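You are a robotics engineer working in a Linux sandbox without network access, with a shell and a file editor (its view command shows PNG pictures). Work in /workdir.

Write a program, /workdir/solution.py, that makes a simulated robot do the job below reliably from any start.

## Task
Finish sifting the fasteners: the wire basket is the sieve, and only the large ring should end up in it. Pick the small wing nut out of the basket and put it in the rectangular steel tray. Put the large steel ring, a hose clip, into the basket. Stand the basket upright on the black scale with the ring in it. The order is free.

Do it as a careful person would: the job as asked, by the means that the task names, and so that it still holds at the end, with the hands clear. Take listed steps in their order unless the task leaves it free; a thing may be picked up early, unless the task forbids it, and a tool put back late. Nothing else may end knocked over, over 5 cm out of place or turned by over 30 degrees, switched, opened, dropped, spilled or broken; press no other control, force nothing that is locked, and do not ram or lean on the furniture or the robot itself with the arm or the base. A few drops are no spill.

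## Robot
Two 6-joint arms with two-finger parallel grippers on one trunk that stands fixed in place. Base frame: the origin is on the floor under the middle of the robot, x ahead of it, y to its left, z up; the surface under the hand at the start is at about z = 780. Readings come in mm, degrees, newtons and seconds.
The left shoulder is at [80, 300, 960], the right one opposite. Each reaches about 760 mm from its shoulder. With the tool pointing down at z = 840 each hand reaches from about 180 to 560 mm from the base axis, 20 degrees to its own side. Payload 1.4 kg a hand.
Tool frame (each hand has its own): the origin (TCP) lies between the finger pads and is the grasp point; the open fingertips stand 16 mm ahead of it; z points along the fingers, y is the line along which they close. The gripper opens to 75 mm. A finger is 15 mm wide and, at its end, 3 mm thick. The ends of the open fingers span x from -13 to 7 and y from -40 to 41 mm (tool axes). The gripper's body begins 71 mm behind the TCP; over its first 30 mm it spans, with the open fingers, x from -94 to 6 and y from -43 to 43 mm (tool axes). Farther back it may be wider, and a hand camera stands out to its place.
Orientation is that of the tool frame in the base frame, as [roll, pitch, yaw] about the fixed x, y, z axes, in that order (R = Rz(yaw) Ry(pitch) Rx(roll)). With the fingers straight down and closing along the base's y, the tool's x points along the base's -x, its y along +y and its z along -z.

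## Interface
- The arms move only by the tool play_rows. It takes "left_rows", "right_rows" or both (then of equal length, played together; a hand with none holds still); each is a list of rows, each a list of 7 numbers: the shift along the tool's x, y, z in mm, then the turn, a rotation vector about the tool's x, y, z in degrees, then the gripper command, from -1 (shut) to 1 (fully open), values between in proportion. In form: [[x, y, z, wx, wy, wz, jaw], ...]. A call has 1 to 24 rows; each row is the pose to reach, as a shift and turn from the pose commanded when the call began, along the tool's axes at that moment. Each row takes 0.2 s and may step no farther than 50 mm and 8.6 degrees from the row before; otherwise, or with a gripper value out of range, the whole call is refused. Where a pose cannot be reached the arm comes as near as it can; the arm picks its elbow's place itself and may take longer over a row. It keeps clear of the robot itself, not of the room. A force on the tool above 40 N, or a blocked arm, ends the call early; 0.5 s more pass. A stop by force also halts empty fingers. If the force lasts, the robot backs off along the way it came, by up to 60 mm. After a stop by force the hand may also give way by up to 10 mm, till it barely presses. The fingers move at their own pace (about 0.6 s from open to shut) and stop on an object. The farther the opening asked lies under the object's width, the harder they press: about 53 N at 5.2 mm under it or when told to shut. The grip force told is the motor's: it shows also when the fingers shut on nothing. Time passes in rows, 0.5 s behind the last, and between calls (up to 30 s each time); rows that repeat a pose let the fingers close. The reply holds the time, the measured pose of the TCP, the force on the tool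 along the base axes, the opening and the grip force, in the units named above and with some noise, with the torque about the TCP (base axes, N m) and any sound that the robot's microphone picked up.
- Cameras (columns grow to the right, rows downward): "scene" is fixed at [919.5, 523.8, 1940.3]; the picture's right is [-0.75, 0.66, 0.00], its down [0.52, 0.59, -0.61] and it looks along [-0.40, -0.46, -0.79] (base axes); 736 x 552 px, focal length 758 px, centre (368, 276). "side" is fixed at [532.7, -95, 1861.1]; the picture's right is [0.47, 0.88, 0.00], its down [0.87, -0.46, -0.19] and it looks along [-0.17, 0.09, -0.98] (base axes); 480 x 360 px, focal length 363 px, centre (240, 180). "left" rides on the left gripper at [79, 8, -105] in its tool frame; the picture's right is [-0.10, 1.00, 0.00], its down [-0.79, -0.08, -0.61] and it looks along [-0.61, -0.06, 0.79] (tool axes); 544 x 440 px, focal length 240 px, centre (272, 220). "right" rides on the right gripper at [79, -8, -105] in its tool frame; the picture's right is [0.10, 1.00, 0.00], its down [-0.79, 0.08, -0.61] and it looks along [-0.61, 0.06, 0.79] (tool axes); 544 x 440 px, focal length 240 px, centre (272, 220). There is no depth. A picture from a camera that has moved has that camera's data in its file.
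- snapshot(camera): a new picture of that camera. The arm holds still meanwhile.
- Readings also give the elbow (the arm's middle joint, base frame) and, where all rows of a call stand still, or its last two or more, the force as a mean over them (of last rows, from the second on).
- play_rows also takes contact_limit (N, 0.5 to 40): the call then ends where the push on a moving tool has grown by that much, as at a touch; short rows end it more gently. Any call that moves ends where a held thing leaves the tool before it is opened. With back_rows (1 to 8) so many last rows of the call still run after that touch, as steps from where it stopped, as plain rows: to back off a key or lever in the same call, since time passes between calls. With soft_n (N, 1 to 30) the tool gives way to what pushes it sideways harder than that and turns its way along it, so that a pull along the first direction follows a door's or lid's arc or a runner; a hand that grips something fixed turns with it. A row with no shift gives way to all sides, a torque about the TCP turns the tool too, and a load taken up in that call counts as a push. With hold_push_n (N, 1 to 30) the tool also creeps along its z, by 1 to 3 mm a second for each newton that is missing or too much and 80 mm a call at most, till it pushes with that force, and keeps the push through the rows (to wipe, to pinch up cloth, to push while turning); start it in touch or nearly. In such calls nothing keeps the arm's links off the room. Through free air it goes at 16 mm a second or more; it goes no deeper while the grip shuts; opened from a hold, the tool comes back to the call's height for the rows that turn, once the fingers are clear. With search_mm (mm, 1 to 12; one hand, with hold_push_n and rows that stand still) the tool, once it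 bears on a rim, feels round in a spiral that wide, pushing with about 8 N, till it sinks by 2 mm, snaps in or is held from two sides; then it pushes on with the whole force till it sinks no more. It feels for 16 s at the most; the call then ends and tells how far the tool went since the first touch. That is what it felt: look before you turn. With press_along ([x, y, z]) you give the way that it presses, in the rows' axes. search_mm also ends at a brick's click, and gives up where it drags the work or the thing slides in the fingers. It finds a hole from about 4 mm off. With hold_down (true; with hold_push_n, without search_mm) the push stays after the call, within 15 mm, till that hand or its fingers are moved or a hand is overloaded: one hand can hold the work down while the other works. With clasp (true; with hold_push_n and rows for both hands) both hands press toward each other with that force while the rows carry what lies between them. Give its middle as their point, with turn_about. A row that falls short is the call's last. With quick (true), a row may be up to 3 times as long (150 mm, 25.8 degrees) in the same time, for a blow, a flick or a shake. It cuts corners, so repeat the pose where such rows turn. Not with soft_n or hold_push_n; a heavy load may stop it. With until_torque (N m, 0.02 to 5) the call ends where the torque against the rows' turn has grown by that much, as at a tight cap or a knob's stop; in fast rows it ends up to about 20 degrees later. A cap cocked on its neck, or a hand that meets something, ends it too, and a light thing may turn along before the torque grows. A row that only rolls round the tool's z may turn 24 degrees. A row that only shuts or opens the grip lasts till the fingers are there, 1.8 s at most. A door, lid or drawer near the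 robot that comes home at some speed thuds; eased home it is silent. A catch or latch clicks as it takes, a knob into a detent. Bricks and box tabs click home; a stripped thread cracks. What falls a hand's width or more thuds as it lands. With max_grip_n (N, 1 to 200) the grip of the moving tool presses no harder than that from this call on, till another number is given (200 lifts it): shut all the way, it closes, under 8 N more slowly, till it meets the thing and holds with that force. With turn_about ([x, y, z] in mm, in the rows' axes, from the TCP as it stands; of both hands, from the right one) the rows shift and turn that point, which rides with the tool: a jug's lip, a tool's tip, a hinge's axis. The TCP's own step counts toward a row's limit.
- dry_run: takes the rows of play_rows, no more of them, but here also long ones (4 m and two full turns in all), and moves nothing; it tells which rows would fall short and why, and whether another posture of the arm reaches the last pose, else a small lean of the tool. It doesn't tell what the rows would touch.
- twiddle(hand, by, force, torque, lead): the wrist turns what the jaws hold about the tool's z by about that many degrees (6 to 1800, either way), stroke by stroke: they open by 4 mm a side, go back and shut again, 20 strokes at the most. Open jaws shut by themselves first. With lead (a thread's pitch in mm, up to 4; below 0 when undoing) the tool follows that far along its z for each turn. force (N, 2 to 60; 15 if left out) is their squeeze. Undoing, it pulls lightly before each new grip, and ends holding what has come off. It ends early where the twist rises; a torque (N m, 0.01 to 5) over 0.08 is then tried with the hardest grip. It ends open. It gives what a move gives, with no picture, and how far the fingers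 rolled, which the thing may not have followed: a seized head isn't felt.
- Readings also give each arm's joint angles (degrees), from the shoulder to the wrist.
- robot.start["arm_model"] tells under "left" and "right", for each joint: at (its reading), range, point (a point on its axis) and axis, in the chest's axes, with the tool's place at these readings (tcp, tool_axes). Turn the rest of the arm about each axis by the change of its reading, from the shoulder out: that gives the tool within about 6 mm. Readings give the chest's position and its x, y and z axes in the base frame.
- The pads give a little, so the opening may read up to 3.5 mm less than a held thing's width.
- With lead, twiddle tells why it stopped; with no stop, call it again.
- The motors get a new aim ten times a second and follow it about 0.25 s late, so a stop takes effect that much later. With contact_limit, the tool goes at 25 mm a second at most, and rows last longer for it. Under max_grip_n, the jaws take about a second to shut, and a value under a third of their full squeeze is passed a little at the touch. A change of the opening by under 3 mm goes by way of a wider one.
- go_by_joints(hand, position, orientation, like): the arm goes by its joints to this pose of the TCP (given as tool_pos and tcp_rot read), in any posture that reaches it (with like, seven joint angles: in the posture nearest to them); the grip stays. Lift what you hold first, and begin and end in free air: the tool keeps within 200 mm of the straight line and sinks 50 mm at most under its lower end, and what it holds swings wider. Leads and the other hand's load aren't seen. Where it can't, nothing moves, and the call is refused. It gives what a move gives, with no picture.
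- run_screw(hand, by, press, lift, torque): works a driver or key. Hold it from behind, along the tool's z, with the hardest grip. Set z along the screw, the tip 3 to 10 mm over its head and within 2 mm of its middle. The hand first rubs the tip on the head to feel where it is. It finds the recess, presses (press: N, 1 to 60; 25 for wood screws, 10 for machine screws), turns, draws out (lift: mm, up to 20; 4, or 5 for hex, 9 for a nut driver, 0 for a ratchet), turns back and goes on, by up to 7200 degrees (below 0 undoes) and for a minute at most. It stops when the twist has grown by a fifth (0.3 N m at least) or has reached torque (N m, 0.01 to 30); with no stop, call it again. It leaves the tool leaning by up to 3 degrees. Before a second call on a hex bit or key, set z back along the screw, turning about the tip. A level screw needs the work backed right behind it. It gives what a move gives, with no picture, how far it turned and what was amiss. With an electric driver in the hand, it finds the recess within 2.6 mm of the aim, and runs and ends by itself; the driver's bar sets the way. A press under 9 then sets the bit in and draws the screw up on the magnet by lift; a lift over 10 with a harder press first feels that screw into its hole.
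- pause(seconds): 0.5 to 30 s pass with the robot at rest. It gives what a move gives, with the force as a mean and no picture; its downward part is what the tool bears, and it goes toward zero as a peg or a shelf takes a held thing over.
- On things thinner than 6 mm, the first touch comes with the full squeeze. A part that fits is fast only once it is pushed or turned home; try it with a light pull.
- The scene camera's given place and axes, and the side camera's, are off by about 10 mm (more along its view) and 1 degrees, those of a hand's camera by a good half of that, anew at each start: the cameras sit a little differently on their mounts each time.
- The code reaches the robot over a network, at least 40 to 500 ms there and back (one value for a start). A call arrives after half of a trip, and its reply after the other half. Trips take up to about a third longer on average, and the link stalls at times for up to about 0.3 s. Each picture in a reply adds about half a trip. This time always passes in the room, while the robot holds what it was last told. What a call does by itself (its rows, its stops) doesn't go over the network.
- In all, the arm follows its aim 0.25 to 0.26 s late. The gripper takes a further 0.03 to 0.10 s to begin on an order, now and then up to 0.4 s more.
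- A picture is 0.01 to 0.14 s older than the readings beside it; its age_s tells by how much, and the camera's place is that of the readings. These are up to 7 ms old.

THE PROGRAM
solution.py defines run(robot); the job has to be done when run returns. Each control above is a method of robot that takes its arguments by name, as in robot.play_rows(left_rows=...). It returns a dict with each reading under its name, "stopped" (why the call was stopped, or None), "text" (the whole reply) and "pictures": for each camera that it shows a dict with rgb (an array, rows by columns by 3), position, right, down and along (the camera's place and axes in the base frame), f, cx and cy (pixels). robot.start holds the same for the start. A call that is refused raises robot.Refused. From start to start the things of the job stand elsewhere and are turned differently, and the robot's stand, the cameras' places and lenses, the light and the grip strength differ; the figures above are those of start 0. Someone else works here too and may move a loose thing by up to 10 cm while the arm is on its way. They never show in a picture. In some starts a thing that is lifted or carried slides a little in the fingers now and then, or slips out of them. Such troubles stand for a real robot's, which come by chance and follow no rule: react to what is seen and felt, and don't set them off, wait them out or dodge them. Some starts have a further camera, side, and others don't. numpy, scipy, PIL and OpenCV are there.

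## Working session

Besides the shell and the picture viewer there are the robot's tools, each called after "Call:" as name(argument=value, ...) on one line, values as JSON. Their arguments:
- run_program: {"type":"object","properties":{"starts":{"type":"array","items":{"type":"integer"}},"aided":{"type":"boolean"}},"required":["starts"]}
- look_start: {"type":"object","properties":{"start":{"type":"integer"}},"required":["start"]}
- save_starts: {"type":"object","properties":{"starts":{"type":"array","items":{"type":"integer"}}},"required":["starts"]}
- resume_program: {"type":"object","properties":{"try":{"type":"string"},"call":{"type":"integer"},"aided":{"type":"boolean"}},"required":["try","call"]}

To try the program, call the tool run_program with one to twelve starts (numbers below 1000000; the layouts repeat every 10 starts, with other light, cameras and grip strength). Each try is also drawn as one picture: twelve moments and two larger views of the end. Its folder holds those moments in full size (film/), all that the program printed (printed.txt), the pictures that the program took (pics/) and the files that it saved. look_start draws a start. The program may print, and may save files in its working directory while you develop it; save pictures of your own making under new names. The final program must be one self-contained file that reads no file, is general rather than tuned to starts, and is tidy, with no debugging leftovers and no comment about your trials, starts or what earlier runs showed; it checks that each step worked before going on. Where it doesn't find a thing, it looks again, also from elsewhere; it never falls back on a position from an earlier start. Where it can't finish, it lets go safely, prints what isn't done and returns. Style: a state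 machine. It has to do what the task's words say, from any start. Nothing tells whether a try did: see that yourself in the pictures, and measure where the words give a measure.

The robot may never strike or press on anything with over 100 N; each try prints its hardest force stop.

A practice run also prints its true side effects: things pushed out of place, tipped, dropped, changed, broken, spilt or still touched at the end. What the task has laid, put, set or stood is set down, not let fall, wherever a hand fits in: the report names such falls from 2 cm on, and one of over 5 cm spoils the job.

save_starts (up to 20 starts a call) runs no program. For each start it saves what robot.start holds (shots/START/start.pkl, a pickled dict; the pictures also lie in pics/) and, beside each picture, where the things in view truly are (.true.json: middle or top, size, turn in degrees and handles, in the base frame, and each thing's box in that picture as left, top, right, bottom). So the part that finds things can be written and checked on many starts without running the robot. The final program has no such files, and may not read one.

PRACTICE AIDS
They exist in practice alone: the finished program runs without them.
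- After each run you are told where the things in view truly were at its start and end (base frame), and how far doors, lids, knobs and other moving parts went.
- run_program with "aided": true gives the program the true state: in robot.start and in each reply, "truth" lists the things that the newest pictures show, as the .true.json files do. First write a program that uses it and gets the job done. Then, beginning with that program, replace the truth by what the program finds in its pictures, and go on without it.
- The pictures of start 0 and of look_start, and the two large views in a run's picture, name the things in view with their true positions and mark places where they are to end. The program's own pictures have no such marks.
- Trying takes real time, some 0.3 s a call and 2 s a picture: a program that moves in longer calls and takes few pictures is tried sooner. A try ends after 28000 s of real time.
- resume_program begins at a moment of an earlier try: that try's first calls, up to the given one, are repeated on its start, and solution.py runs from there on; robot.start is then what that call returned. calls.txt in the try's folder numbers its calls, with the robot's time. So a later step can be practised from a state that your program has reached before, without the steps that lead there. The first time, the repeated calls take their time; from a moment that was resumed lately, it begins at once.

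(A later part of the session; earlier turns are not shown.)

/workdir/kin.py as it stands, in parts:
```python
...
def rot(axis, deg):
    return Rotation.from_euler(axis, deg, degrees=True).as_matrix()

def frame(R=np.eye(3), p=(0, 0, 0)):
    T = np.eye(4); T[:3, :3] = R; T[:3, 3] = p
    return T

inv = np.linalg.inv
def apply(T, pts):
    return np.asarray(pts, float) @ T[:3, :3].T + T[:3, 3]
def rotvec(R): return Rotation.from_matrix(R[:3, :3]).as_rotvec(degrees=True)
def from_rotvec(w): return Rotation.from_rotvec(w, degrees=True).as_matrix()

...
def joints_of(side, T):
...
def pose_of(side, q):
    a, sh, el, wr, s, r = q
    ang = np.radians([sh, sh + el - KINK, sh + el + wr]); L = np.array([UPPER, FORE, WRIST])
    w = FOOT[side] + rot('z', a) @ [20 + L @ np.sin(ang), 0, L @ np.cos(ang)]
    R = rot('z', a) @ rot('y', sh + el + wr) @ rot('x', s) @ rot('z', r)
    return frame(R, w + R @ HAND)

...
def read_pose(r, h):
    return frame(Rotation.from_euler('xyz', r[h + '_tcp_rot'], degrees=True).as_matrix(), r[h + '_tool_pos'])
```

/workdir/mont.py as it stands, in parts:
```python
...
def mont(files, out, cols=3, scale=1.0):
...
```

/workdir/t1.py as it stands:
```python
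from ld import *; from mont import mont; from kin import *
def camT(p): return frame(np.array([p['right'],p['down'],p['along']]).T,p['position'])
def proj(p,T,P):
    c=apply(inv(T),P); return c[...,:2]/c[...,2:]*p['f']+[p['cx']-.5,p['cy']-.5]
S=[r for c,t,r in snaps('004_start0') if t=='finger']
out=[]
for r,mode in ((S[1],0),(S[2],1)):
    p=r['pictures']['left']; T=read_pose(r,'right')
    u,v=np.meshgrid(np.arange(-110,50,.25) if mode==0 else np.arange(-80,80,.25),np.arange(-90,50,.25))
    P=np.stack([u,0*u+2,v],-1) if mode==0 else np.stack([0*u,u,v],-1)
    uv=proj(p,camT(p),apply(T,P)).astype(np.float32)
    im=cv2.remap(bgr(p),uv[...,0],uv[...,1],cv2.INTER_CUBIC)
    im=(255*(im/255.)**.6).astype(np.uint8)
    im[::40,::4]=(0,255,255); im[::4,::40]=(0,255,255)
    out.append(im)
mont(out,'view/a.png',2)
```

View /workdir/view/a.png

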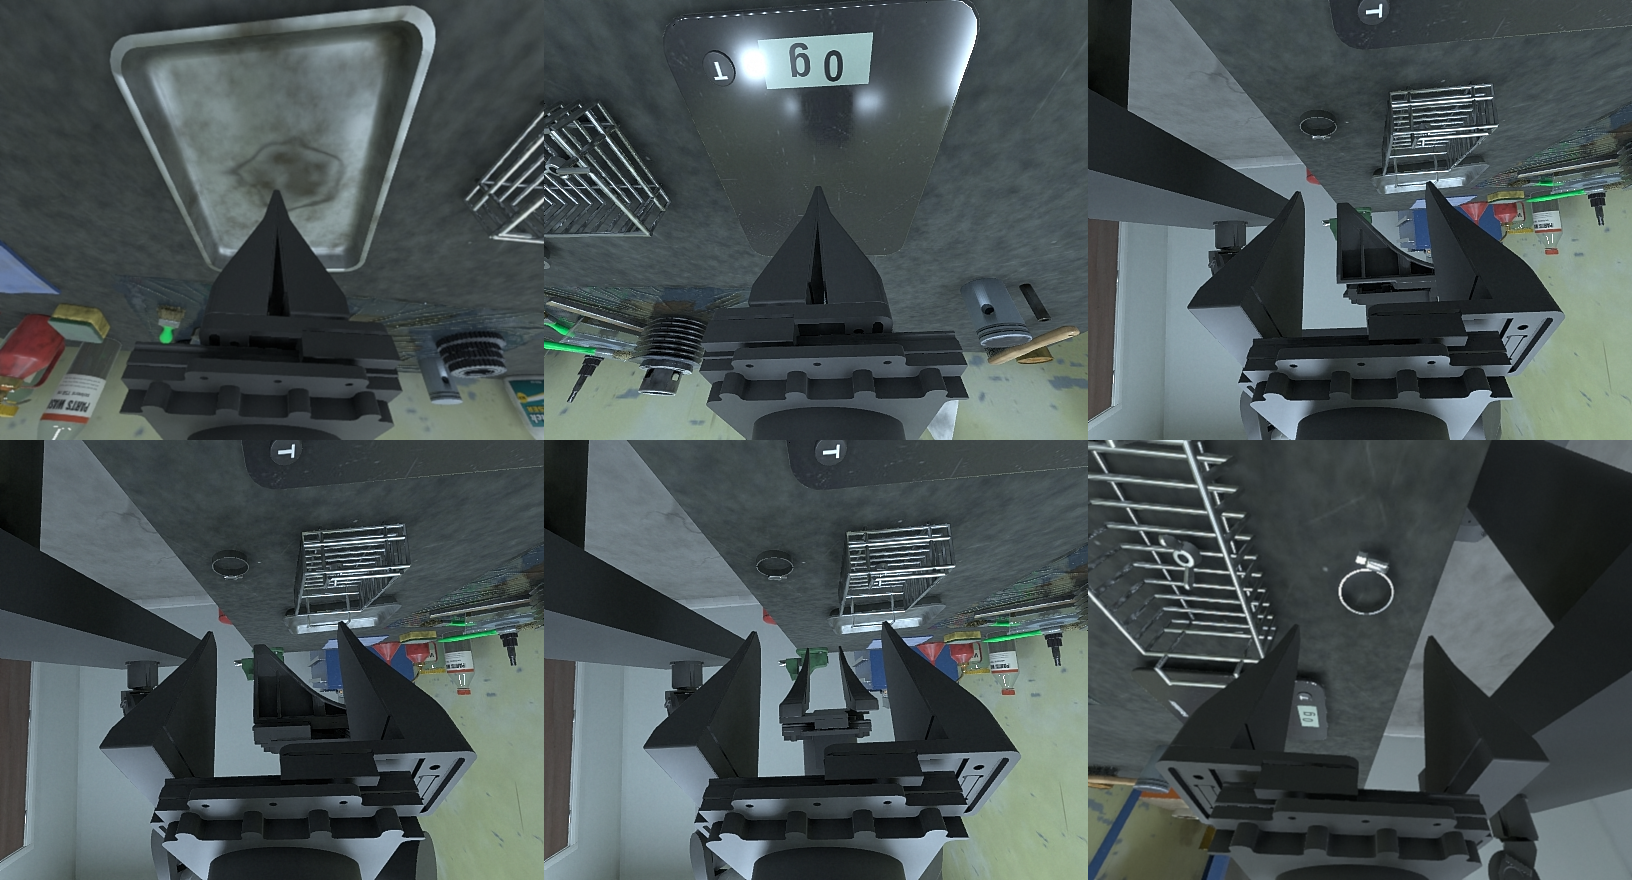

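```bash
cd /workdir; rm view/a.png; cat > ld.py <<'E'
import pickle, numpy as np, cv2
from kin import *
np.set_printoptions(suppress=True,linewidth=170)
def snaps(run):
    out=[];last={}
    for k,c,tag,r in pickle.load(open(f'runs/{run}/log.pkl','rb')):
        if k=='move': last=r
        else: out.append((c,tag,{**last,**r}))
    return out
def bgr(p): return np.ascontiguousarray(p['rgb'][:,:,::-1])
def camT(p): return frame(np.array([p['right'],p['down'],p['along']]).T,p['position'])
def proj(p,T,P):
    c=apply(inv(T),P); return c[...,:2]/c[...,2:]*p['f']+[p['cx']-.5,p['cy']-.5]
E
python3 t1.py; python3 -c "
from ld import *
for k,c,tag,r in pickle.load(open('runs/004_start0/log.pkl','rb')):
    if k=='snap': print(r.keys()); break
for run in ('004_start0','004_start5'):
  for c,t,r in snaps(run)[1:20:6]:
    X=inv(read_pose(r,c))@camT(r['pictures'][c]); print(c,X[:3,3].round(2),X[:3,:3].T.ravel().round(4))
"
```

```text
dict_keys(['stopped', 'taken', 'truth', 'pictures'])
right [  78.67   -7.39 -104.7 ] [ 0.0965  0.9953 -0.0001 -0.787   0.0762 -0.6123 -0.6095  0.0593  0.7907]
right [  78.48   -7.49 -104.71] [ 0.0969  0.9953  0.0005 -0.787   0.0769 -0.6121 -0.6093  0.0589  0.7908]
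left [  78.64    8.1  -104.57] [-0.0978  0.9952 -0.0003 -0.7871 -0.0776 -0.6119 -0.6091 -0.0595  0.7909]
left [  79.78    8.77 -105.01] [-0.0977  0.9952 -0.0002 -0.7873 -0.0775 -0.6117 -0.6088 -0.0597  0.7911]
right [  78.91   -7.27 -104.78] [ 0.0972  0.9953  0.0008 -0.7878  0.0774 -0.6109 -0.608   0.0587  0.7918]
right [  78.82   -7.87 -104.73] [ 0.0968  0.9952  0.0003 -0.7873  0.0768 -0.6118 -0.609   0.059   0.7909]
left [  78.94    8.7  -104.69] [-0.0984  0.9951  0.0021 -0.7879 -0.0766 -0.611  -0.6079 -0.0617  0.7916]
left [  80.3     8.44 -104.52] [-0.0956  0.9954  0.0011 -0.7861 -0.0748 -0.6136 -0.6108 -0.0595  0.7897]
```

View /workdir/view/a.png

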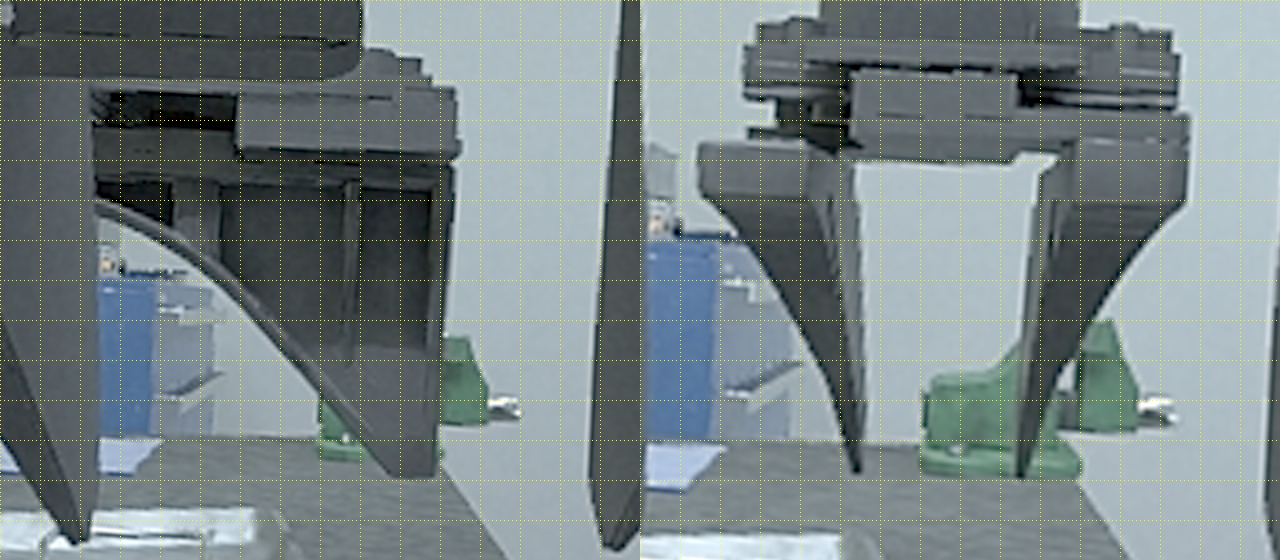

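```bash
cd /workdir; cat > vis0.py <<'E'
from ld import *
from scipy import ndimage
from scipy.optimize import least_squares
TABLE=780.
class View:
    def __init__(s,p,T=None):
        s.rgb=p['rgb']; s.T=camT(p) if T is None else T; s.f=p['f']; s.c=np.array([p['cx']-.5,p['cy']-.5])
        s.grey=s.rgb.astype(np.float32).mean(2); s.log=np.log(s.grey+12)
    def project(s,P,T=None):
        c=apply(inv(s.T) if T is None else inv(s.T)@T,P); return c[...,:2]/np.maximum(c[...,2:],1)*s.f+s.c
    def sample(s,img,uv):
        uv=uv.astype(np.float32)
        return cv2.remap(img,uv[...,0],uv[...,1],cv2.INTER_LINEAR,borderMode=cv2.BORDER_REPLICATE)
    def inside(s,uv):
        h,w=s.grey.shape
        return (uv[...,0]>2)&(uv[...,0]<w-3)&(uv[...,1]>2)&(uv[...,1]<h-3)
def hess(im,sig):
    return [ndimage.gaussian_filter(im,sig,order=o,truncate=5)*sig**2 for o in ((0,2),(1,1),(2,0))]
def segs(q):
    a,b,h,pitch,cl,cz,lv,lz,hu,hz,hv,e1u,e1z,e2u,e2z=q
    S=[]
    for s in(-1,1):
        S+=[((-a,s*b,h),(a,s*b,h),24),((s*a,-b,h),(s*a,b,h),16),((s*hu,-hv,hz),(s*hu,hv,hz),14),((-58,s*lv,lz),(58,s*lv,lz),10)]
        for t in(-1,1): S+=[((s*(a+2),t*hv,hz),(s*hu,t*hv,hz),4)]
    for k in range(-5,6): S+=[((k*pitch,-cl,cz),(k*pitch,cl,cz),9)]
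    return S
def pts(S):
    P=[];D=[]
    for a,b,n in S:
        a=np.array(a,float);b=np.array(b,float)
        for t in (np.arange(n)+.5)/n: P.append(a+t*(b-a)); D.append((b-a)/np.linalg.norm(b-a))
    return np.array(P),np.array(D)
def vec(x): return frame(from_rotvec(x[3:6]),x[:3])
def normals(v,T,P,D):
    uv=v.project(P,T); t=v.project(P+D,T)-uv; t/=np.linalg.norm(t,axis=1,keepdims=True)
    return uv,t[:,::-1]*[1,-1]
def ridge(v,H,uv,n,off):
    q=uv[:,None]+off[None,:,None]*n[:,None]
    return -(v.sample(H[0],q)*n[:,:1]**2+2*v.sample(H[1],q)*n[:,:1]*n[:,1:]+v.sample(H[2],q)*n[:,1:]**2)*v.inside(q)
def match(v,H,T,P,D,rng):
    uv,n=normals(v,T,P,D); off=np.arange(-rng,rng+.01,.1)
    r=ridge(v,H,uv,n,off); k=(r*np.exp(-.5*(off/rng/1.5)**2)).argmax(1); st=r[np.arange(len(k)),k]
    w=np.clip(st/.1,0,1)*(k>0)*(k<len(off)-1)
    return uv+off[k,None]*n,n,w
def refine(v,H,T,P,D,rngs=(7,6,5,4,3,2,2)):
    for rng in rngs:
        m,n,w=match(v,H,T,P,D,rng)
        x=least_squares(lambda x:np.r_[w*((v.project(P,T@vec(x))-m)*n).sum(1),x*.05],np.zeros(6),loss='cauchy',f_scale=rng/4,max_nfev=8).x
        T=T@vec(x)
    uv,n=normals(v,T,P,D)
    return T,np.clip(ridge(v,H,uv,n,np.zeros(1))/.1,-1,1).mean()
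E
cat > t2.py <<'E'
from vis0 import *; from mont import mont
q=np.array([68.5,48.5,48,12,36,6.8,25,4,86.5,61.5,28,0,0,0,0.])
V=[]
for run in ('004_start0','004_start5','004_start8','003_start3'):
    for c,t,r in snaps(run):
        if t!='basket': continue
        tr=r['truth']; B=[x for x in tr if x['name']=='wire basket'][0]
        T0=frame(rot('z',B['yaw']),B['centre'][:2]+[780])
        v=View(r['pictures'][c]); H=hess(v.log,1.5); V.append([v,H,T0,T0,run,c,r])
def init(q):
    P,D=pts(segs(q))
    for e in V:
        v,H,_,T0=e[:4]; H2=hess(v.log,2.2); C=[]
        for dy in (-4,0,4):
          for dz in (-12,-6,0,6,12):
            uv,n=normals(v,T0@vec([0,0,dz,0,0,dy]),P,D)
            for a in range(-24,25,3):
                TT=[T0@vec([a,b,dz,0,0,dy]) for b in range(-24,25,3)]
                Q=np.stack([v.project(P,T) for T in TT],1)
                r=-(v.sample(H2[0],Q)*n[:,:1]**2+2*v.sample(H2[1],Q)*n[:,:1]*n[:,1:]+v.sample(H2[2],Q)*n[:,1:]**2)
                s=np.clip(r/.1,-1,1).mean(0); C.append((s.max(),TT[s.argmax()]))
        C.sort(key=lambda x:-x[0])
        T,s=max((refine(v,H,T,P,D) for _,T in C[:5]),key=lambda x:x[1]); e[2]=T; e[7:]=[s]
    print(np.round([e[7] for e in V],2))
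free=[0,1,2,3,6,7,9,10]
for outer in range(2):
  init(q)
  G=[e for e in V if e[7]>np.median([e[7] for e in V])-.12]
  for rng in (6,5,4,3,2,2):
    P,D=pts(segs(q)); M=[match(e[0],e[1],e[2],P,D,rng) for e in G]
    def f(x):
        qq=q.copy(); qq[free]+=x[:len(free)]; P=pts(segs(qq))[0] if x[:len(free)].any() else P0
        return np.concatenate([w*((e[0].project(P,e[2]@vec(x[len(free)+6*i:]))-m)*n).sum(1) for i,(e,(m,n,w)) in enumerate(zip(G,M))])
    P0=P; sp=np.hstack([np.ones((len(P)*len(G),len(free))),np.kron(np.eye(len(G)),np.ones((len(P),6)))])
    x=least_squares(f,np.zeros(len(free)+6*len(G)),loss='cauchy',f_scale=rng/3,max_nfev=15,jac_sparsity=sp).x
    q[free]+=x[:len(free)]
    for i,e in enumerate(G): e[2]=e[2]@vec(x[len(free)+6*i:])
  print(q.round(2),np.std(f(x*0)))
P,D=pts(segs(q)); out=[]
for v,H,T,T0,run,c,r,s in V:
    T,s=refine(v,H,T,P,D)
    E=T0@inv(T); Tr=read_pose(r,c); Tt=E@Tr
    print(run[-6:],c[0],round(s,2),'q',joints_of(c,Tr).round(0),'dp',(Tt-Tr)[:3,3].round(1),'rot',rotvec(E).round(1),'tool',(inv(Tr)@Tt)[:3,3].round(1),rotvec(inv(Tr)@Tt).round(1))
    im=cv2.resize(v.rgb[:,:,::-1],None,fx=2,fy=2)
    for u in v.project(P,T): cv2.circle(im,tuple(((u*2+.5)*8).astype(int)),8,(0,0,255),-1,shift=3)
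    out.append(im[:520,200:900])
mont(out[1:9:2],'view/a.png',2)
E
rm view/a.png; time python3 t2.py
```

```text
[0.28 0.29 0.25 0.38 0.36 0.45 0.32 0.42 0.42 0.39 0.5  0.34 0.3  0.21 0.3  0.37 0.36 0.39 0.42 0.25 0.3  0.21 0.28 0.3  0.47 0.52 0.36 0.31 0.47 0.33 0.23 0.34 0.26
 0.17 0.27 0.2  0.14 0.16 0.19 0.23 0.26 0.23 0.33 0.24 0.22 0.18 0.51 0.35]
[68.29 48.42 47.99 12.04 36.    6.8  24.94  4.   86.5  61.39 29.54  0.    0.    0.    0.  ] 0.4909005537531522
[0.38 0.42 0.25 0.36 0.35 0.45 0.39 0.4  0.43 0.37 0.48 0.4  0.39 0.28 0.27 0.37 0.36 0.41 0.48 0.27 0.3  0.16 0.3  0.31 0.26 0.52 0.38 0.32 0.49 0.34 0.34 0.44 0.26
 0.18 0.28 0.2  0.16 0.15 0.19 0.27 0.24 0.3  0.32 0.19 0.2  0.18 0.55 0.32]
[68.2  48.4  47.78 12.08 36.    6.8  25.03  3.99 86.5  61.66 30.24  0.    0.    0.    0.  ] 0.47628196791496324
start0 r 0.38 q [32. 45. 46. 78.  5. 31.] dp [ 0.2 -4.4  0.2] rot [-2.6 -0.9 -0.7] tool [-0.3 -4.4 -0.3] [ 2.7 -0.9  0.1]
start0 r 0.4 q [34. 38. 74. 52. 10. 32.] dp [ 3.1 16.5 -7.1] rot [-2.3 -4.3 -0.7] tool [-0.7 16.5  7.7] [ 2.5 -4.3 -0.1]
start0 r 0.32 q [ 34.  56.  41.  72.  -2. -11.] dp [ 15.9  26.3 -22.1] rot [-2.7 -1.  -0.9] tool [-25.2   7.6  27.2] [2.7 1.2 0.4]
start0 r 0.37 q [ 34.  45.  63.  60. -16. -54.] dp [  7.8  18.8 -19.5] rot [-3.7 -0.9 -1.3] tool [-11.3  -7.9  24.6] [1.3 3.6 0.9]
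start0 r 0.37 q [ 25.  35.  83.  49. -26. -61.] dp [ 5.4  3.1 -9.6] rot [ 0.6  1.2 -0.4] tool [ 1.9 -5.5  9.9] [-0.9 -0.6  0.9]
start0 r 0.45 q [ 43.  18. 115.  12.  29.  34.] dp [ 23.4 -17.4 -12.9] rot [-2.1 -0.2 -1.2] tool [ -7.6 -17.4  25.6] [ 2.3 -0.2 -0.6]
start0 l 0.35 q [-41.  53.  33.  74.  -6. -40.] dp [ -2.   -7.3 -20.9] rot [-2.  -8.3  2. ] tool [ 8.9 -4.2 19.9] [ 1.5 -8.5 -1.3]
start0 l 0.4 q [-43.  58.  37.  69. -13. -41.] dp [ 21.8   8.3 -18.7] rot [-2.3 -1.7  2.4] tool [-14.    8.5  25. ] [ 1.4 -1.8 -3. ]
start0 l 0.43 q [-42.  63.  31.  65.   0.   3.] dp [ -5.2 -10.7 -14.3] rot [-1.1 -1.9  1.8] tool [  1.7 -11.5  14.6] [-1.2 -2.1 -1.5]
start0 l 0.37 q [-43.  60.  37.  65.  14.  45.] dp [  1.3 -21.6 -12.1] rot [1.1 0.4 2.3] tool [-15.4   0.5  19.4] [-0.5  1.2 -2.3]
start0 l 0.46 q [-36.  46.  65.  51.  23.  50.] dp [ -3.5 -19.1   0.2] rot [0.9 0.4 1.7] tool [-16.7  -3.5   9.2] [-0.5  0.9 -1.7]
start0 l 0.41 q [-53.  33.  91.  26. -34. -43.] dp [ 16.2 -15.4  -9.7] rot [-3.   0.5  0.7] tool [ -5.  -15.4  18.2] [ 1.6  0.5 -2.6]
start5 r 0.4 q [40. 45. 47. 80.  6. 40.] dp [-2.5 -2.5 -2.3] rot [-0.1 -1.6 -3.5] tool [ 2.9 -2.5  1.8] [ 0.7 -1.6  3.4]
start5 r 0.27 q [43. 37. 77. 52. 13. 41.] dp [  7.9  -7.  -10. ] rot [-0.4 -1.4 -4.2] tool [-4.1 -7.1 12.1] [ 1.8 -1.4  3.8]
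start5 r 0.29 q [42. 53. 48. 69. -0. -3.] dp [-2.4 -2.8 -2.7] rot [-0.4 -1.1 -3.6] tool [ 4.1 -0.3  1.9] [ 1.7 -0.5  3.4]
start5 r 0.39 q [ 43.  42.  68.  56. -14. -45.] dp [  5.5  17.3 -20.7] rot [-2.1 -0.5 -4.1] tool [-9.6 -5.5 25.2] [1.9 2.1 3.7]
start5 r 0.34 q [ 35.  30.  91.  41. -24. -51.] dp [-3.5 12.6 -8.4] rot [-1.1  2.2 -3. ] tool [-6.8  3.6 13.5] [-0.5  1.1  3.7]
start5 r 0.39 q [ 54.  19. 111.  20.  35.  44.] dp [ 10.  -18.2 -14.6] rot [ 3.2  0.4 -2.9] tool [  3.3 -18.1  17.4] [-0.3  0.4  4.3]
start5 l 0.5 q [-40.  45.  46.  80.  -6. -40.] dp [ 16.6 -53.5 -44.1] rot [12.7 -0.7 -4.3] tool [ -8.8 -53.2  46.7] [-11.8  -0.7   6.4]
start5 l 0.28 q [-42.  37.  77.  52. -13. -40.] dp [ 16.7   5.7 -13. ] rot [ 1.1  1.  -5.3] tool [-11.6   5.7  17.7] [0.6 1.  5.4]
start5 l 0.32 q [-42.  52.  49.  68.   0.   3.] dp [  6.3 -41.1 -27.4] rot [10.5 -2.8 -4.3] tool [-27.8 -24.9  32.9] [-8.5  5.4  6. ]
start5 l 0.18 q [-42.  43.  69.  56.  14.  45.] dp [ 3.9 -2.8 15.3] rot [-1.1 -0.  -5.5] tool [ -7.7   3.7 -13.5] [ 1.8 -1.1  5.3]
start5 l 0.26 q [-34.  30.  91.  41.  24.  51.] dp [3.8 2.9 7.7] rot [-2.   0.8 -5.5] tool [-1.3  3.7 -8.2] [ 3.4 -1.9  4.4]
start5 l 0.31 q [-54.  20. 111.  20. -35. -45.] dp [ 26.5   1.9 -14.9] rot [-1.1 -0.7 -2.7] tool [-8.6  1.8 29.2] [ 2.7 -0.8  1.2]
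start8 r 0.24 q [29. 55. 31. 78.  4. 28.] dp [12.1 -2.1 14.4] rot [ 1.6  6.3 -3.4] tool [-15.7  -1.2 -10.4] [-0.5  6.   4.2]
start8 r 0.52 q [30. 49. 57. 58. 10. 29.] dp [ 10.9  -6.  -16.6] rot [ 1.6 -1.6 -3.5] tool [-5.1 -5.8 19.2] [-0.4 -1.6  3.9]
start8 r 0.37 q [ 31.  61.  32.  68.  -2. -14.] dp [ -4.4   0.8 -19.6] rot [ 2.8  0.5 -3.2] tool [ 8.5  4.4 17.6] [-1.2 -1.4  3.8]
start8 r 0.34 q [ 31.  61.  33.  76. -16. -57.] dp [-14.5  -3.8 -16.6] rot [ 1.2 -0.2 -3.8] tool [ 9.2 14.4 14.4] [ 1.4 -1.2  3.6]
start8 r 0.5 q [ 23.  47.  65.  57. -27. -63.] dp [ 11.8  16.5 -11.7] rot [ 0.  -0.2 -3.8] tool [ -9.1 -12.   18. ] [ 2.  -0.1  3.3]
start8 r 0.35 q [ 38.  25. 105.  13.  26.  29.] dp [  5.1 -20.7  -8.4] rot [ 4.7  1.4 -2.6] tool [  2.4 -20.7   9.6] [-1.6  1.4  5.2]
start8 l 0.35 q [-37.  56.  31.  65.  -5. -37.] dp [ 4.4  5.7 -9.9] rot [ 1.8  2.  -0.2] tool [-0.1  7.9  9.4] [-1.6  2.   0.5]
start8 l 0.45 q [-39.  59.  38.  59. -12. -38.] dp [  6.4   8.9 -10.1] rot [ 1.4  2.  -0. ] tool [-1.6  9.8 11. ] [-1.3  2.   0.5]
start8 l 0.28 q [-39.  61.  37.  50.   1.   6.] dp [-8.2  5.7  1.3] rot [3.4 1.2 0.7] tool [ 7.6 -1.6 -6.5] [-1.6  3.3  0.4]
start8 l 0.17 q [-39.  62.  33.  59.  15.  48.] dp [  5.5 -12.1  -1.7] rot [-1.6  0.3  1.5] tool [-9.6  4.9  7.9] [-0.5 -1.3 -1.6]
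start8 l 0.3 q [-33.  60.  40.  64.  24.  53.] dp [8.7 8.5 7.6] rot [0.1 0.7 0.7] tool [  3.6   8.7 -10.8] [ 0.3  0.1 -0.9]
start8 l 0.19 q [-48.  40.  81.  27. -31. -38.] dp [ 1.3  9.6 12.2] rot [0.1 0.7 1.8] tool [-9.4  9.7 -7.7] [-1.3  0.7 -1.1]
start3 r 0.21 q [37. 55. 34. 63.  5. 36.] dp [ 26.1 -23.6 -17.8] rot [ 6.  -0.2  4.1] tool [-17.3 -27.9  21.7] [-7.2  0.5 -1. ]
start3 r 0.17 q [39. 58. 39. 59. 12. 37.] dp [-17.6  21.5 -12.4] rot [-5.2 -3.5  3.2] tool [22.  20.4  5.1] [ 3.1 -3.2 -5.5]
start3 r 0.08 q [39. 59. 40. 49. -1. -6.] dp [-9.3 20.4  7.5] rot [-4.8 -2.   3.2] tool [-10.9  20.7  -3.1] [ 2.3  1.8 -5.4]
start3 r 0.26 q [ 39.  62.  32.  59. -15. -48.] dp [ -0.6  42.  -18. ] rot [-10.8  -6.2   0.4] tool [-28.8   4.6  35.2] [ 4.6 10.4 -5. ]
start3 r 0.28 q [ 33.  61.  37.  65. -24. -53.] dp [-1.4 24.1 -5.6] rot [-1.4 -1.3  3.9] tool [-18.2   1.5  16.7] [-0.7  1.4 -4.1]
start3 r 0.3 q [48. 40. 81. 27. 31. 38.] dp [ -6.3  23.3 -17.6] rot [-5.5 -2.6  2.5] tool [16.5 23.5  8.2] [ 2.2 -2.6 -5.6]
start3 l 0.32 q [-29.  53.  33.  76.  -5. -28.] dp [-3.7 17.5  9.6] rot [ 1.3  5.5 -0.6] tool [  0.5  16.7 -11.5] [-1.2  5.5  0.6]
start3 l 0.24 q [-30.  49.  56.  57. -10. -29.] dp [-16.7 -17.3   5.2] rot [1.8 0.6 0.4] tool [ 13.8 -17.4 -10.6] [-1.8  0.6  0.3]
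start3 l 0.18 q [-31.  62.  32.  68.   2.  14.] dp [-17.6  -0.6  13. ] rot [ 0.6  3.7 -0.7] tool [  7.5 -12.2 -16.5] [2.3 3.1 0.1]
start3 l 0.19 q [-31.  61.  33.  75.  17.  57.] dp [-3.4  7.  10.2] rot [-4.9 -0.1  1.7] tool [  3.2  -3.4 -11.9] [-0.6 -4.9 -1.6]
start3 l 0.54 q [-23.  46.  63.  57.  27.  63.] dp [ -9.6 -17.  -12.3] rot [ 1.7  2.2 -1. ] tool [-8.6 -9.8 19. ] [ 2.3  1.7 -0.2]
start3 l 0.33 q [-38.  25. 105.  13. -26. -29.] dp [-16.6  21.7   3.3] rot [ 1.7  2.7 -0.9] tool [  9.8  21.6 -13.9] [-0.6  2.7  1.8]
real	0m47.559s
user	0m52.902s
sys	0m0.470s
```

View /workdir/view/a.png

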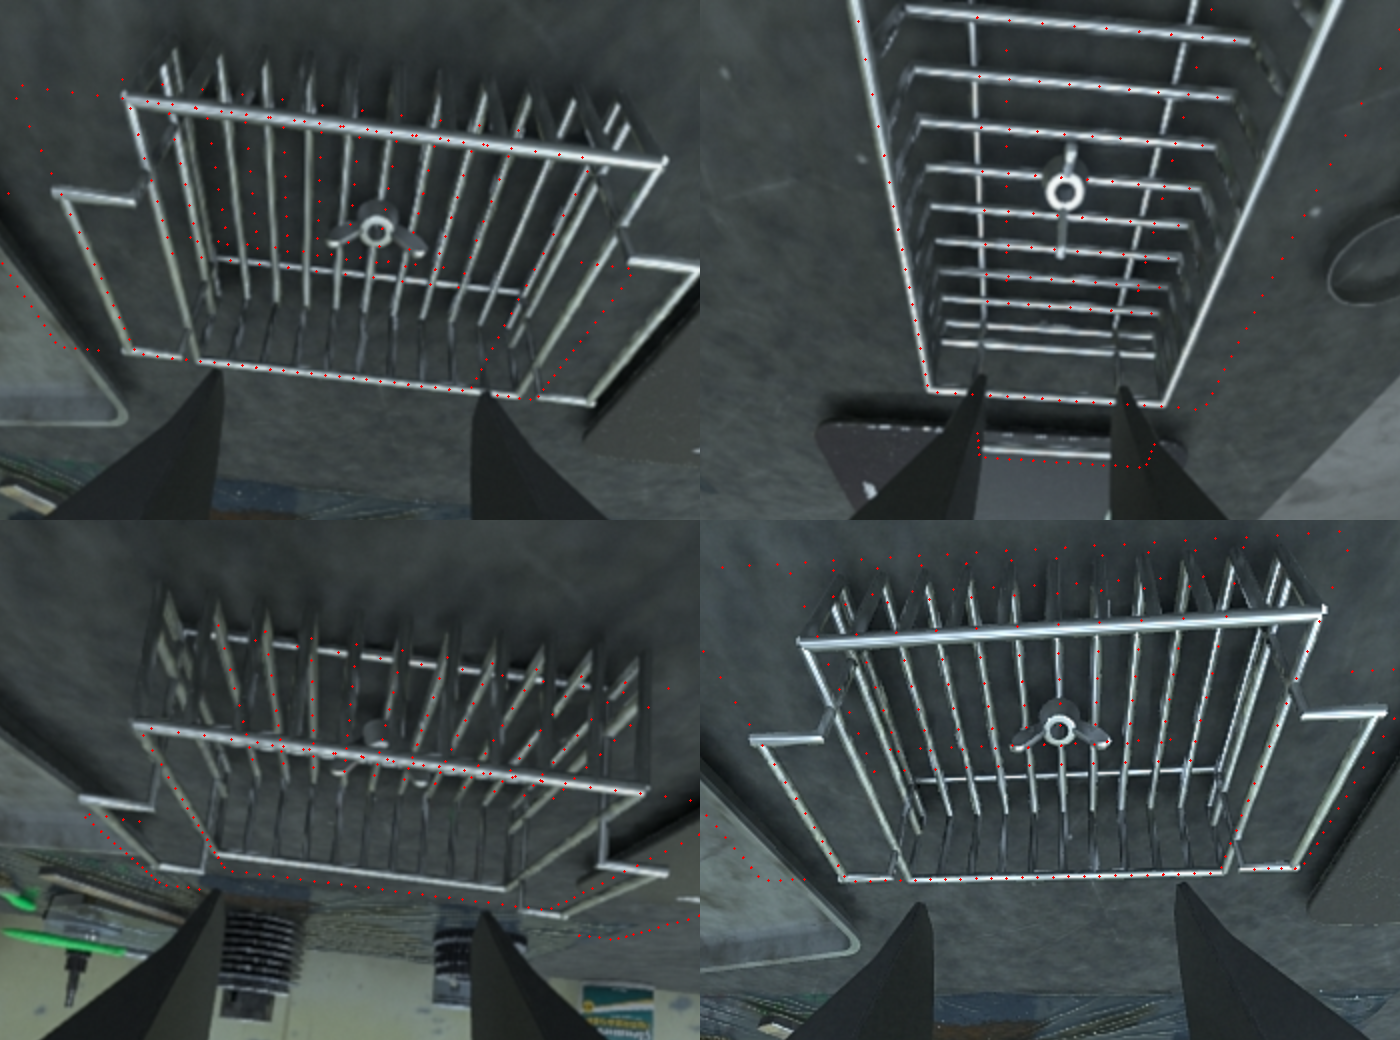

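```bash
cd /workdir; cat > t3.py <<'E'
from vis0 import *; import json
def V(f):
    p=json.load(open(f+'.json')); p['rgb']=cv2.imread(f+'.png')[:,:,::-1]; return View(p)
S=[r['pictures'][c] for c,t,r in snaps('004_start0') if t=='basket']
A=lambda x,y:(125+(x+.5)/2.8-.5,55+(y+.5)/2.8-.5)
C=lambda x,y:(170+(x+.5)/2.8-.5,(y-840+.5)/2.8-.5)
M=lambda x,y:((x%700+200.5)/2-.5,(y%520+.5)/2-.5)
views=[V('runs/002_start0/pics/004_right'),V('runs/002_start0/pics/011_right'),View(S[1]),View(S[3]),View(S[5]),View(S[7])]
def obs(q):
    a,b,h,pitch,cl,hi,hv=q; hu=86.5;hz=61.5;cz=6.8
    R=lambda s,t:(t*b,s*a,h); Hd=lambda s,t:(t*hv,s*hu,hz); I=lambda s,t:(t*hv,s*hi,hz); W=lambda k,t:(t*cl,k*pitch,cz)
    return [[(R(-1,-1),A(132,66)),(R(1,-1),A(742,131)),(Hd(-1,-1),A(41,163)),(Hd(-1,1),A(95,393)),(I(-1,-1),A(128,171)),(I(-1,1),A(165,398)),(Hd(1,-1),A(808,242)),(Hd(1,1),A(716,451)),(I(1,-1),A(724,234)),(W(-4,1),A(255,357)),(W(0,1),A(412,372)),(W(4,1),A(562,389))],
    [(R(-1,1),C(55,1022)),(R(-1,-1),C(578,1072)),(Hd(-1,1),C(141,897)),(Hd(-1,-1),C(536,937)),(I(-1,1),C(145,1046)),(I(-1,-1),C(503,1080)),(W(0,1),C(126,1300)),(W(0,-1),C(447,1323)),(W(-4,1),C(115,1086)),(W(-4,-1),C(495,1119))],
    [(R(-1,-1),M(126,97)),(R(1,-1),M(663,162)),(R(-1,1),M(195,361)),(R(1,1),M(520,396)),(Hd(-1,-1),M(62,192)),(Hd(-1,1),M(128,350)),(Hd(1,1),M(591,403)),(W(-4,1),M(247,298)),(W(4,1),M(482,324))],
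    [(R(1,1),M(929,389)),(R(1,-1),M(1164,403)),(W(0,1),M(926,169)),(W(0,-1),M(1201,189)),(W(-3,1),M(906,9)),(W(-3,-1),M(1251,40))],
    [(R(-1,-1),M(139,725)),(R(1,-1),M(643,793)),(R(-1,1),M(217,855)),(R(1,1),M(505,889)),(Hd(-1,-1),M(87,798)),(Hd(1,-1),M(660,873)),(Hd(-1,1),M(163,866)),(Hd(1,1),M(563,917))],
    [(R(-1,-1),M(803,643)),(R(1,-1),M(1323,609)),(R(-1,1),M(908,879)),(R(1,1),M(1225,872)),(Hd(-1,-1),M(760,742)),(Hd(1,-1),M(1377,711)),(Hd(-1,1),M(843,880)),(Hd(1,1),M(1296,867)),(W(0,1),M(1062,811))]]
def f(x):
    return np.concatenate([np.r_[(v.project([o[0] for o in O],frame(p=[450,-50,780])@vec(x[7+6*i:]))-[o[1] for o in O]).ravel(),x[7+6*i:13+6*i]*.02] for i,(v,O) in enumerate(zip(views,obs(x[:7])))])
r=least_squares(f,np.r_[68,48,48,12,36,68,28,np.zeros(36)],loss='soft_l1'); print(r.x[:7].round(2),np.abs(r.fun).mean()); print(r.x[7:].reshape(-1,6).round(1))
E
python3 t3.py
```

```text
[68.57 48.35 46.73 13.69 46.64 67.27 29.93] 0.2731888619292032
[[-2.3  8.9  1.1  3.1 -0.1  0.4]
 [-4.5  5.1  2.3  2.3  0.8  0.6]
 [-2.9 10.5  1.6  2.8 -0.2  1.2]
 [-2.8  6.7  2.   0.7  0.3  1.1]
 [-1.5 12.   0.3  2.4  0.1  1.5]
 [ 2.2  8.2 -2.9  2.4 -0.4 -1.8]]
```

```bash
cd /workdir; sed -i 's/^q=np.array.*/q=np.array([68.5,48.4,46.7,13.7,42,6.8,30,4,86.5,61.5,30,0,0,0,0.])/; s/for outer in range(2)/for outer in range(1)/; s/for rng in (6,5,4,3,2,2)/for rng in (4,3,2,2,2)/' t2.py
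sed -i "s/'q',joints_of(c,Tr).round(0),//; s/mont(out\[1:9:2\],'view\/a.png',2)/mont(out[5:9:2],'view\/a.png',2)/" t2.py; rm view/a.png; python3 t2.py
```

```text
[0.97 0.97 0.81 0.69 0.85 0.72 0.96 0.97 0.73 0.64 0.84 0.74 0.96 0.86 0.83 0.69 0.86 0.8  0.97 0.59 0.75 0.53 0.42 0.79 0.95 0.9  0.76 0.66 0.92 0.76 0.82 0.88 0.66
 0.67 0.84 0.75 0.74 0.54 0.5  0.64 0.84 0.39 0.93 0.92 0.79 0.68 0.83 0.75]
[68.27 48.21 47.13 13.65 42.    6.8  30.1   2.92 86.5  61.81 30.14  0.    0.    0.    0.  ] 0.37021206363497106
start0 r 0.97 dp [ 1.5 -5.1  0. ] rot [-2.3 -0.3 -0.6] tool [-1.4 -5.1  0.1] [ 2.4 -0.3  0.1]
start0 r 0.94 dp [ 2.  -5.6 -0.5] rot [-2.6 -0.2 -1. ] tool [-1.7 -5.6  1.1] [ 2.8 -0.2  0.1]
start0 r 0.81 dp [ 2.8 -4.2 -0.4] rot [-2.5 -0.7 -0.8] tool [ 1.  -5.   0.3] [2.3 1.3 0.4]
start0 r 0.68 dp [ 2.5 -3.4 -1.7] rot [-2.5 -0.3 -1. ] tool [ 3.7 -2.5  0.5] [0.7 2.5 0.9]
start0 r 0.85 dp [ 1.1 -2.8 -1.8] rot [-2.2  0.3 -1. ] tool [ 3.3 -1.1  0.2] [0.2 2.2 1. ]
start0 r 0.85 dp [ 1.3 -6.4 -0.3] rot [-2.2 -0.6 -1.4] tool [-0.7 -6.4  1.2] [ 2.5 -0.6 -0.6]
start0 l 0.97 dp [-3.  -3.6  6. ] rot [-2.5  0.1  1.5] tool [ 1.1 -4.5 -6. ] [ 1.9 -0.1 -2.3]
start0 l 0.97 dp [-2.  -2.6  3.7] rot [-2.7  0.   1.8] tool [ 0.6 -2.6 -4.2] [ 1.9 -0.  -2.6]
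start0 l 0.73 dp [-5.4 -2.   3.6] rot [-2.5  1.   1.2] tool [ 0.8 -5.2 -4.3] [ 1.8 -1.  -2. ]
start0 l 0.64 dp [-4.4  1.9  3.4] rot [-1.3  1.3  1.6] tool [ 0.5 -4.2 -4.1] [ 0.5 -1.2 -2. ]
start0 l 0.85 dp [-6.1  1.3  5.1] rot [-1.3  0.9  1.3] tool [-1.3 -6.1 -5.1] [ 0.2 -1.3 -1.6]
start0 l 0.86 dp [-5.9 -2.6  2.5] rot [-2.9 -0.2  0.5] tool [ 2.4 -2.6 -5.9] [ 1.7 -0.2 -2.4]
start5 r 0.97 dp [-1.3 -3.  -2.5] rot [ 0.1 -1.  -3.5] tool [ 1.7 -3.   2.2] [ 0.5 -1.   3.4]
start5 r 0.89 dp [-0.5 -3.8 -3.5] rot [ 0.3 -1.  -3.4] tool [ 1.6 -3.8  3.1] [ 0.9 -1.   3.3]
start5 r 0.82 dp [-1.6 -3.4 -3.2] rot [ 0.1 -0.4 -3.4] tool [ 4.1 -1.3  2.5] [ 0.9 -0.3  3.3]
start5 r 0.68 dp [-0.  -5.4 -4.1] rot [-0.6  0.7 -3.6] tool [ 6.4 -0.   2.1] [0.6 0.6 3.6]
start5 r 0.86 dp [-1.1 -3.8 -3.2] rot [-0.3  1.5 -3.2] tool [4.9 1.1 0.9] [0.3 0.3 3.6]
start5 r 0.86 dp [-0.  -4.8 -2.9] rot [ 1.7 -1.1 -2.5] tool [ 2.1 -4.7  2. ] [ 0.6 -1.1  3. ]
start5 l 0.97 dp [11.8  2.7 -7.3] rot [ 4.4 -0.6 -4.4] tool [-10.3   2.7   9.2] [-3.6 -0.5  5.1]
start5 l 0.54 dp [14.  -9.3 -7.3] rot [ 4.7 -0.5 -3.9] tool [-10.9  -9.3  11.4] [-3.2 -0.5  5.2]
start5 l 0.75 dp [10.3 -3.5 -8. ] rot [ 3.8 -0.9 -4.5] tool [-8.2  4.7  9.6] [-2.5  2.   5. ]
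start5 l 0.54 dp [ 6.1  6.6 -9.2] rot [ 4.3 -2.  -4. ] tool [9.2 6.3 6.5] [-0.6  4.3  4.4]
start5 l 0.37 dp [  2.2 -15.1  -8.1] rot [ 1.3 -3.7 -3. ] tool [-9.2  2.2 14.5] [-1.8  1.3  4.5]
start5 l 0.83 dp [14.7  5.6 -0.3] rot [ 5.9 -1.3 -2.4] tool [-10.3   5.7  10.5] [-2.6 -1.3  5.8]
start8 r 0.94 dp [ 0.8 -7.4  1.9] rot [ 2.1 -0.5 -3.2] tool [-1.4 -7.2 -2.1] [-1.1 -0.8  3.6]
start8 r 0.91 dp [ 0.8 -8.2  1.8] rot [ 2.  -0.9 -3.4] tool [-1.3 -8.3 -1.3] [-0.8 -0.9  3.9]
start8 r 0.75 dp [ 5.  -5.9  2.6] rot [ 1.9 -0.4 -3.5] tool [-0.2 -7.8 -2.3] [ 0.1 -1.5  3.7]
start8 r 0.66 dp [ 6.1 -0.4  1.8] rot [ 0.9  0.  -3.6] tool [-0.3 -6.1 -1.9] [ 1.2 -0.9  3.5]
start8 r 0.9 dp [5.  0.  2.4] rot [ 0.9  0.7 -3.2] tool [-1.3 -5.  -2.2] [ 0.9 -1.   3.2]
start8 r 0.85 dp [-1.1 -8.4  4.7] rot [ 3.5 -0.7 -2.1] tool [-2.4 -8.4 -4.1] [-1.1 -0.7  3.9]
start8 l 0.83 dp [  5.5   6.1 -10.1] rot [ 1.6  2.6 -0.3] tool [-1.   8.4  9.9] [-1.5  2.6  0.5]
start8 l 0.91 dp [  6.6   8.7 -10.1] rot [1.6 2.6 0. ] tool [-1.7  9.6 11.2] [-1.5  2.6  0.5]
start8 l 0.67 dp [  5.7   5.3 -11.4] rot [ 1.7  2.4 -0.5] tool [ 5.9  7.3 10.1] [0.7 2.8 0.3]
start8 l 0.68 dp [  4.2   6.  -11.3] rot [ 2.   2.1 -0.1] tool [10.8  2.4  7.8] [ 2.   2.  -0.6]
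start8 l 0.84 dp [ 2.   3.2 -8.5] rot [ 1.5  2.  -0.2] tool [6.9 2.  5.8] [ 1.9  1.6 -0.8]
start8 l 0.87 dp [  8.9   9.6 -11.7] rot [ 2.1  2.1 -0.2] tool [ 1.9  9.5 14.6] [-1.4  2.1  1.6]
start3 r 0.74 dp [ 6.2 -0.  -6.7] rot [-4.6 -0.7  3.7] tool [-2.7 -1.7  8.5] [ 2.6  0.3 -5.4]
start3 r 0.52 dp [ 7.2 12.8 -5.5] rot [-5.1 -0.1  3.9] tool [-3.6 12.1  9.1] [ 2.9  0.3 -5.8]
start3 r 0.5 dp [ 3.6 -9.4 -5.7] rot [-4.2 -1.7  3.5] tool [ 6.7 -9.   3.1] [ 1.6  1.6 -5.3]
start3 r 0.64 dp [-0.1  3.7 -7.2] rot [-3.1 -2.   3.5] tool [0.1 1.4 8. ] [-0.   2.5 -4.5]
start3 r 0.84 dp [-1.8  5.7 -6.8] rot [-2.4 -1.7  3.8] tool [-1.6  1.8  8.7] [-0.4  2.4 -4.2]
start3 r 0.51 dp [ 7.8 11.8 -3. ] rot [-6.1 -0.1  3. ] tool [-3.7 11.8  7.6] [ 2.3 -0.1 -6.4]
start3 l 0.94 dp [ 2.2  2.2 -7.4] rot [ 0.5  3.4 -0.8] tool [0.1 2.7 7.5] [-0.3  3.5  0.7]
start3 l 0.97 dp [ 4.6  3.6 -8.6] rot [ 0.5  3.3 -0.6] tool [-1.3  3.7  9.6] [-0.3  3.3  0.7]
start3 l 0.79 dp [-2.   4.  -9.6] rot [ 1.   3.3 -0.5] tool [7.  1.1 7.9] [1.7 3.  0.1]
start3 l 0.69 dp [-6.4  7.  -7.6] rot [ 1.1  2.9 -0.5] tool [ 9.2 -6.3  4.8] [ 2.9  1.1 -0.5]
start3 l 0.83 dp [-4.9  3.6 -5.1] rot [ 0.5  2.5 -0.7] tool [ 5.7 -4.9  2.6] [ 2.5  0.5 -0.6]
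start3 l 0.83 dp [  7.7   4.2 -11.7] rot [ 1.6  3.3 -0.9] tool [ 2.7  4.1 13.8] [-0.5  3.3  1.8]
```

View /workdir/view/a.png

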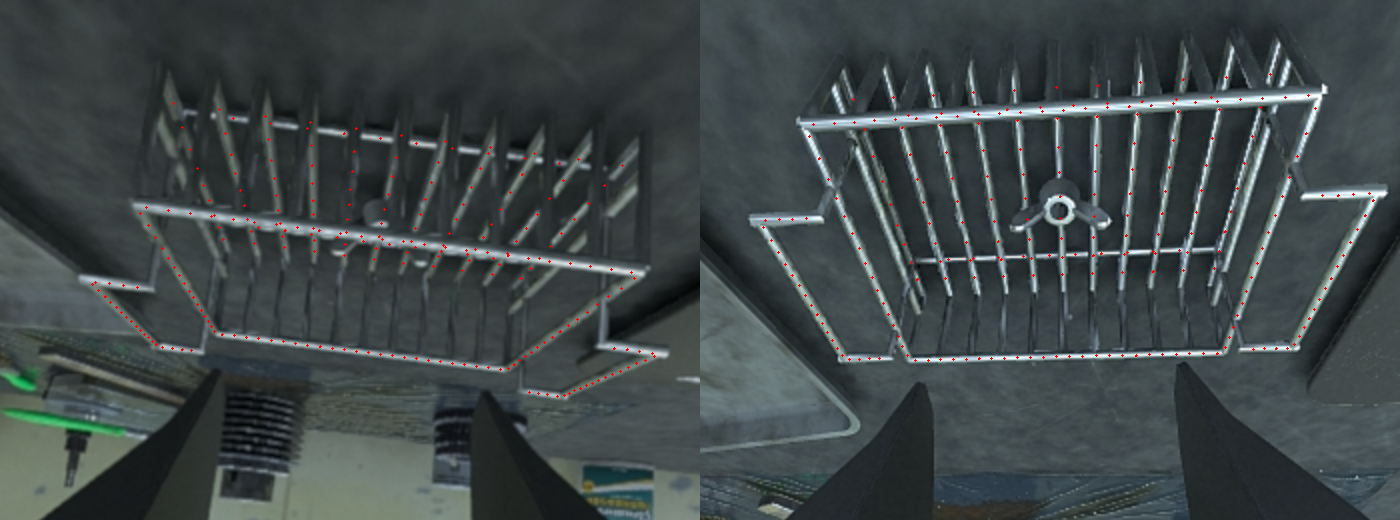

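```bash
cd /workdir; cat >> t2.py <<'E'
res=[]
for v,H,T,T0,run,c,r,s in V:
    T,s=max((refine(v,H,T@frame(p=[k*13.65,0,0]),P,D) for k in (-1,0,1)),key=lambda x:x[1])
    res.append((run,c,s,v.T,T0@inv(T)@v.T))
pickle.dump(res,open('cams.pkl','wb'))
E
python3 t2.py >/dev/null; cat > t4.py <<'E'
from vis0 import *; from mont import mont
res=pickle.load(open('cams.pkl','rb'))
d=pickle.load(open('shots/0/start.pkl','rb'))
X={h:inv(read_pose(d,h))@camT(d['pictures'][h]) for h in('left','right')}
for run in sorted({r[0] for r in res}):
  for h in X:
    O=[r for r in res if r[0]==run and r[1]==h]
    def f(x):
        o=[]
        for _,_,s,Tr,Tt in O:
            E=inv(pose_of(h,joints_of(h,Tr@inv(X[h]))+x[:6])@X[h]@vec(x[6:])@inv(X[h]))@Tt@inv(X[h])
            o+=[*E[:3,3],*(rotvec(E)*3)]
        return np.r_[o,x/[1,1,1,3,3,3,3,3,3,.5,.5,.5]*.7]
    r=least_squares(f,np.zeros(12)); e=r.fun[:-12].reshape(-1,6)
    print(run,h[0],r.x.round(1),'res',np.abs(e[:,:3]).max().round(1),(np.abs(e[:,3:]).max()/3).round(2))
ims=[]
for s in range(12):
    im=cv2.imread(f'shots/{s}/pics/000_right.png')[165:440,60:484]; im=(255*(im/255.)**.6).astype(np.uint8)
    for y in(-37.5,37.5):
        u=proj(d['pictures']['right'],X['right'],np.array([7,y,16.]))-[60,165]; cv2.circle(im,tuple(u.round().astype(int)),1,(0,0,255),-1)
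    ims.append(im)
mont(ims,'view/a.png',4)
print(X)
E
python3 t4.py
```

```text
003_start3 l [ 1.3  1.6 -1.7  2.5  1.2  1.3 -4.4  2.9  5.   0.7 -0.6 -0.1] res 2.9 0.31
003_start3 r [ 0.5  1.4 -1.6  1.6  2.  -4.5  2.7  4.   7.2  0.1  0.  -0.3] res 1.8 0.52
004_start0 l [ 0.2 -1.3  1.7 -1.1  0.9 -2.  -1.  -1.  -2.1 -0.3 -0.5 -0.4] res 1.8 0.49
004_start0 r [ 0.3  0.7 -0.5  0.9  2.1  0.5 -1.4  2.5 -0.1 -0.  -0.3 -0.1] res 1.2 0.4
004_start5 l [-1.9  1.3 -2.7  2.9 -3.3  3.5  7.1  1.1 18.3  0.6  0.3 -0.2] res 13.7 0.58
004_start5 r [ 0.  -0.4  0.8 -0.2  1.   3.2 -1.9 -3.8  0.5 -0.5 -0.   0.2] res 0.9 0.27
004_start8 l [ 1.   1.6 -1.4  1.9  0.5  1.   0.6  2.2  4.9  0.7 -0.2 -0.2] res 2.8 0.48
004_start8 r [-0.3 -1.6  1.8 -1.2 -0.3  2.9 -7.1 -3.1  1.8 -0.2 -0.3  0.4] res 2.9 0.48
{'left': array([[  -0.09825457,   -0.78754491,   -0.60845712,   78.06511929],
       [   0.99521802,   -0.07850559,   -0.05921071,    8.5079454 ],
       [  -0.00111094,   -0.61129733,    0.79142087, -104.54598038],
       [   0.        ,    0.        ,    0.        ,    1.        ]]), 'right': array([[   0.09706307,   -0.78702516,   -0.60931741,   79.11454028],
       [   0.99531331,    0.07637228,    0.05983927,   -7.34882153],
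       [  -0.00051438,   -0.61225685,    0.7906523 , -104.66811519],
       [   0.        ,    0.        ,    0.        ,    1.        ]])}
```

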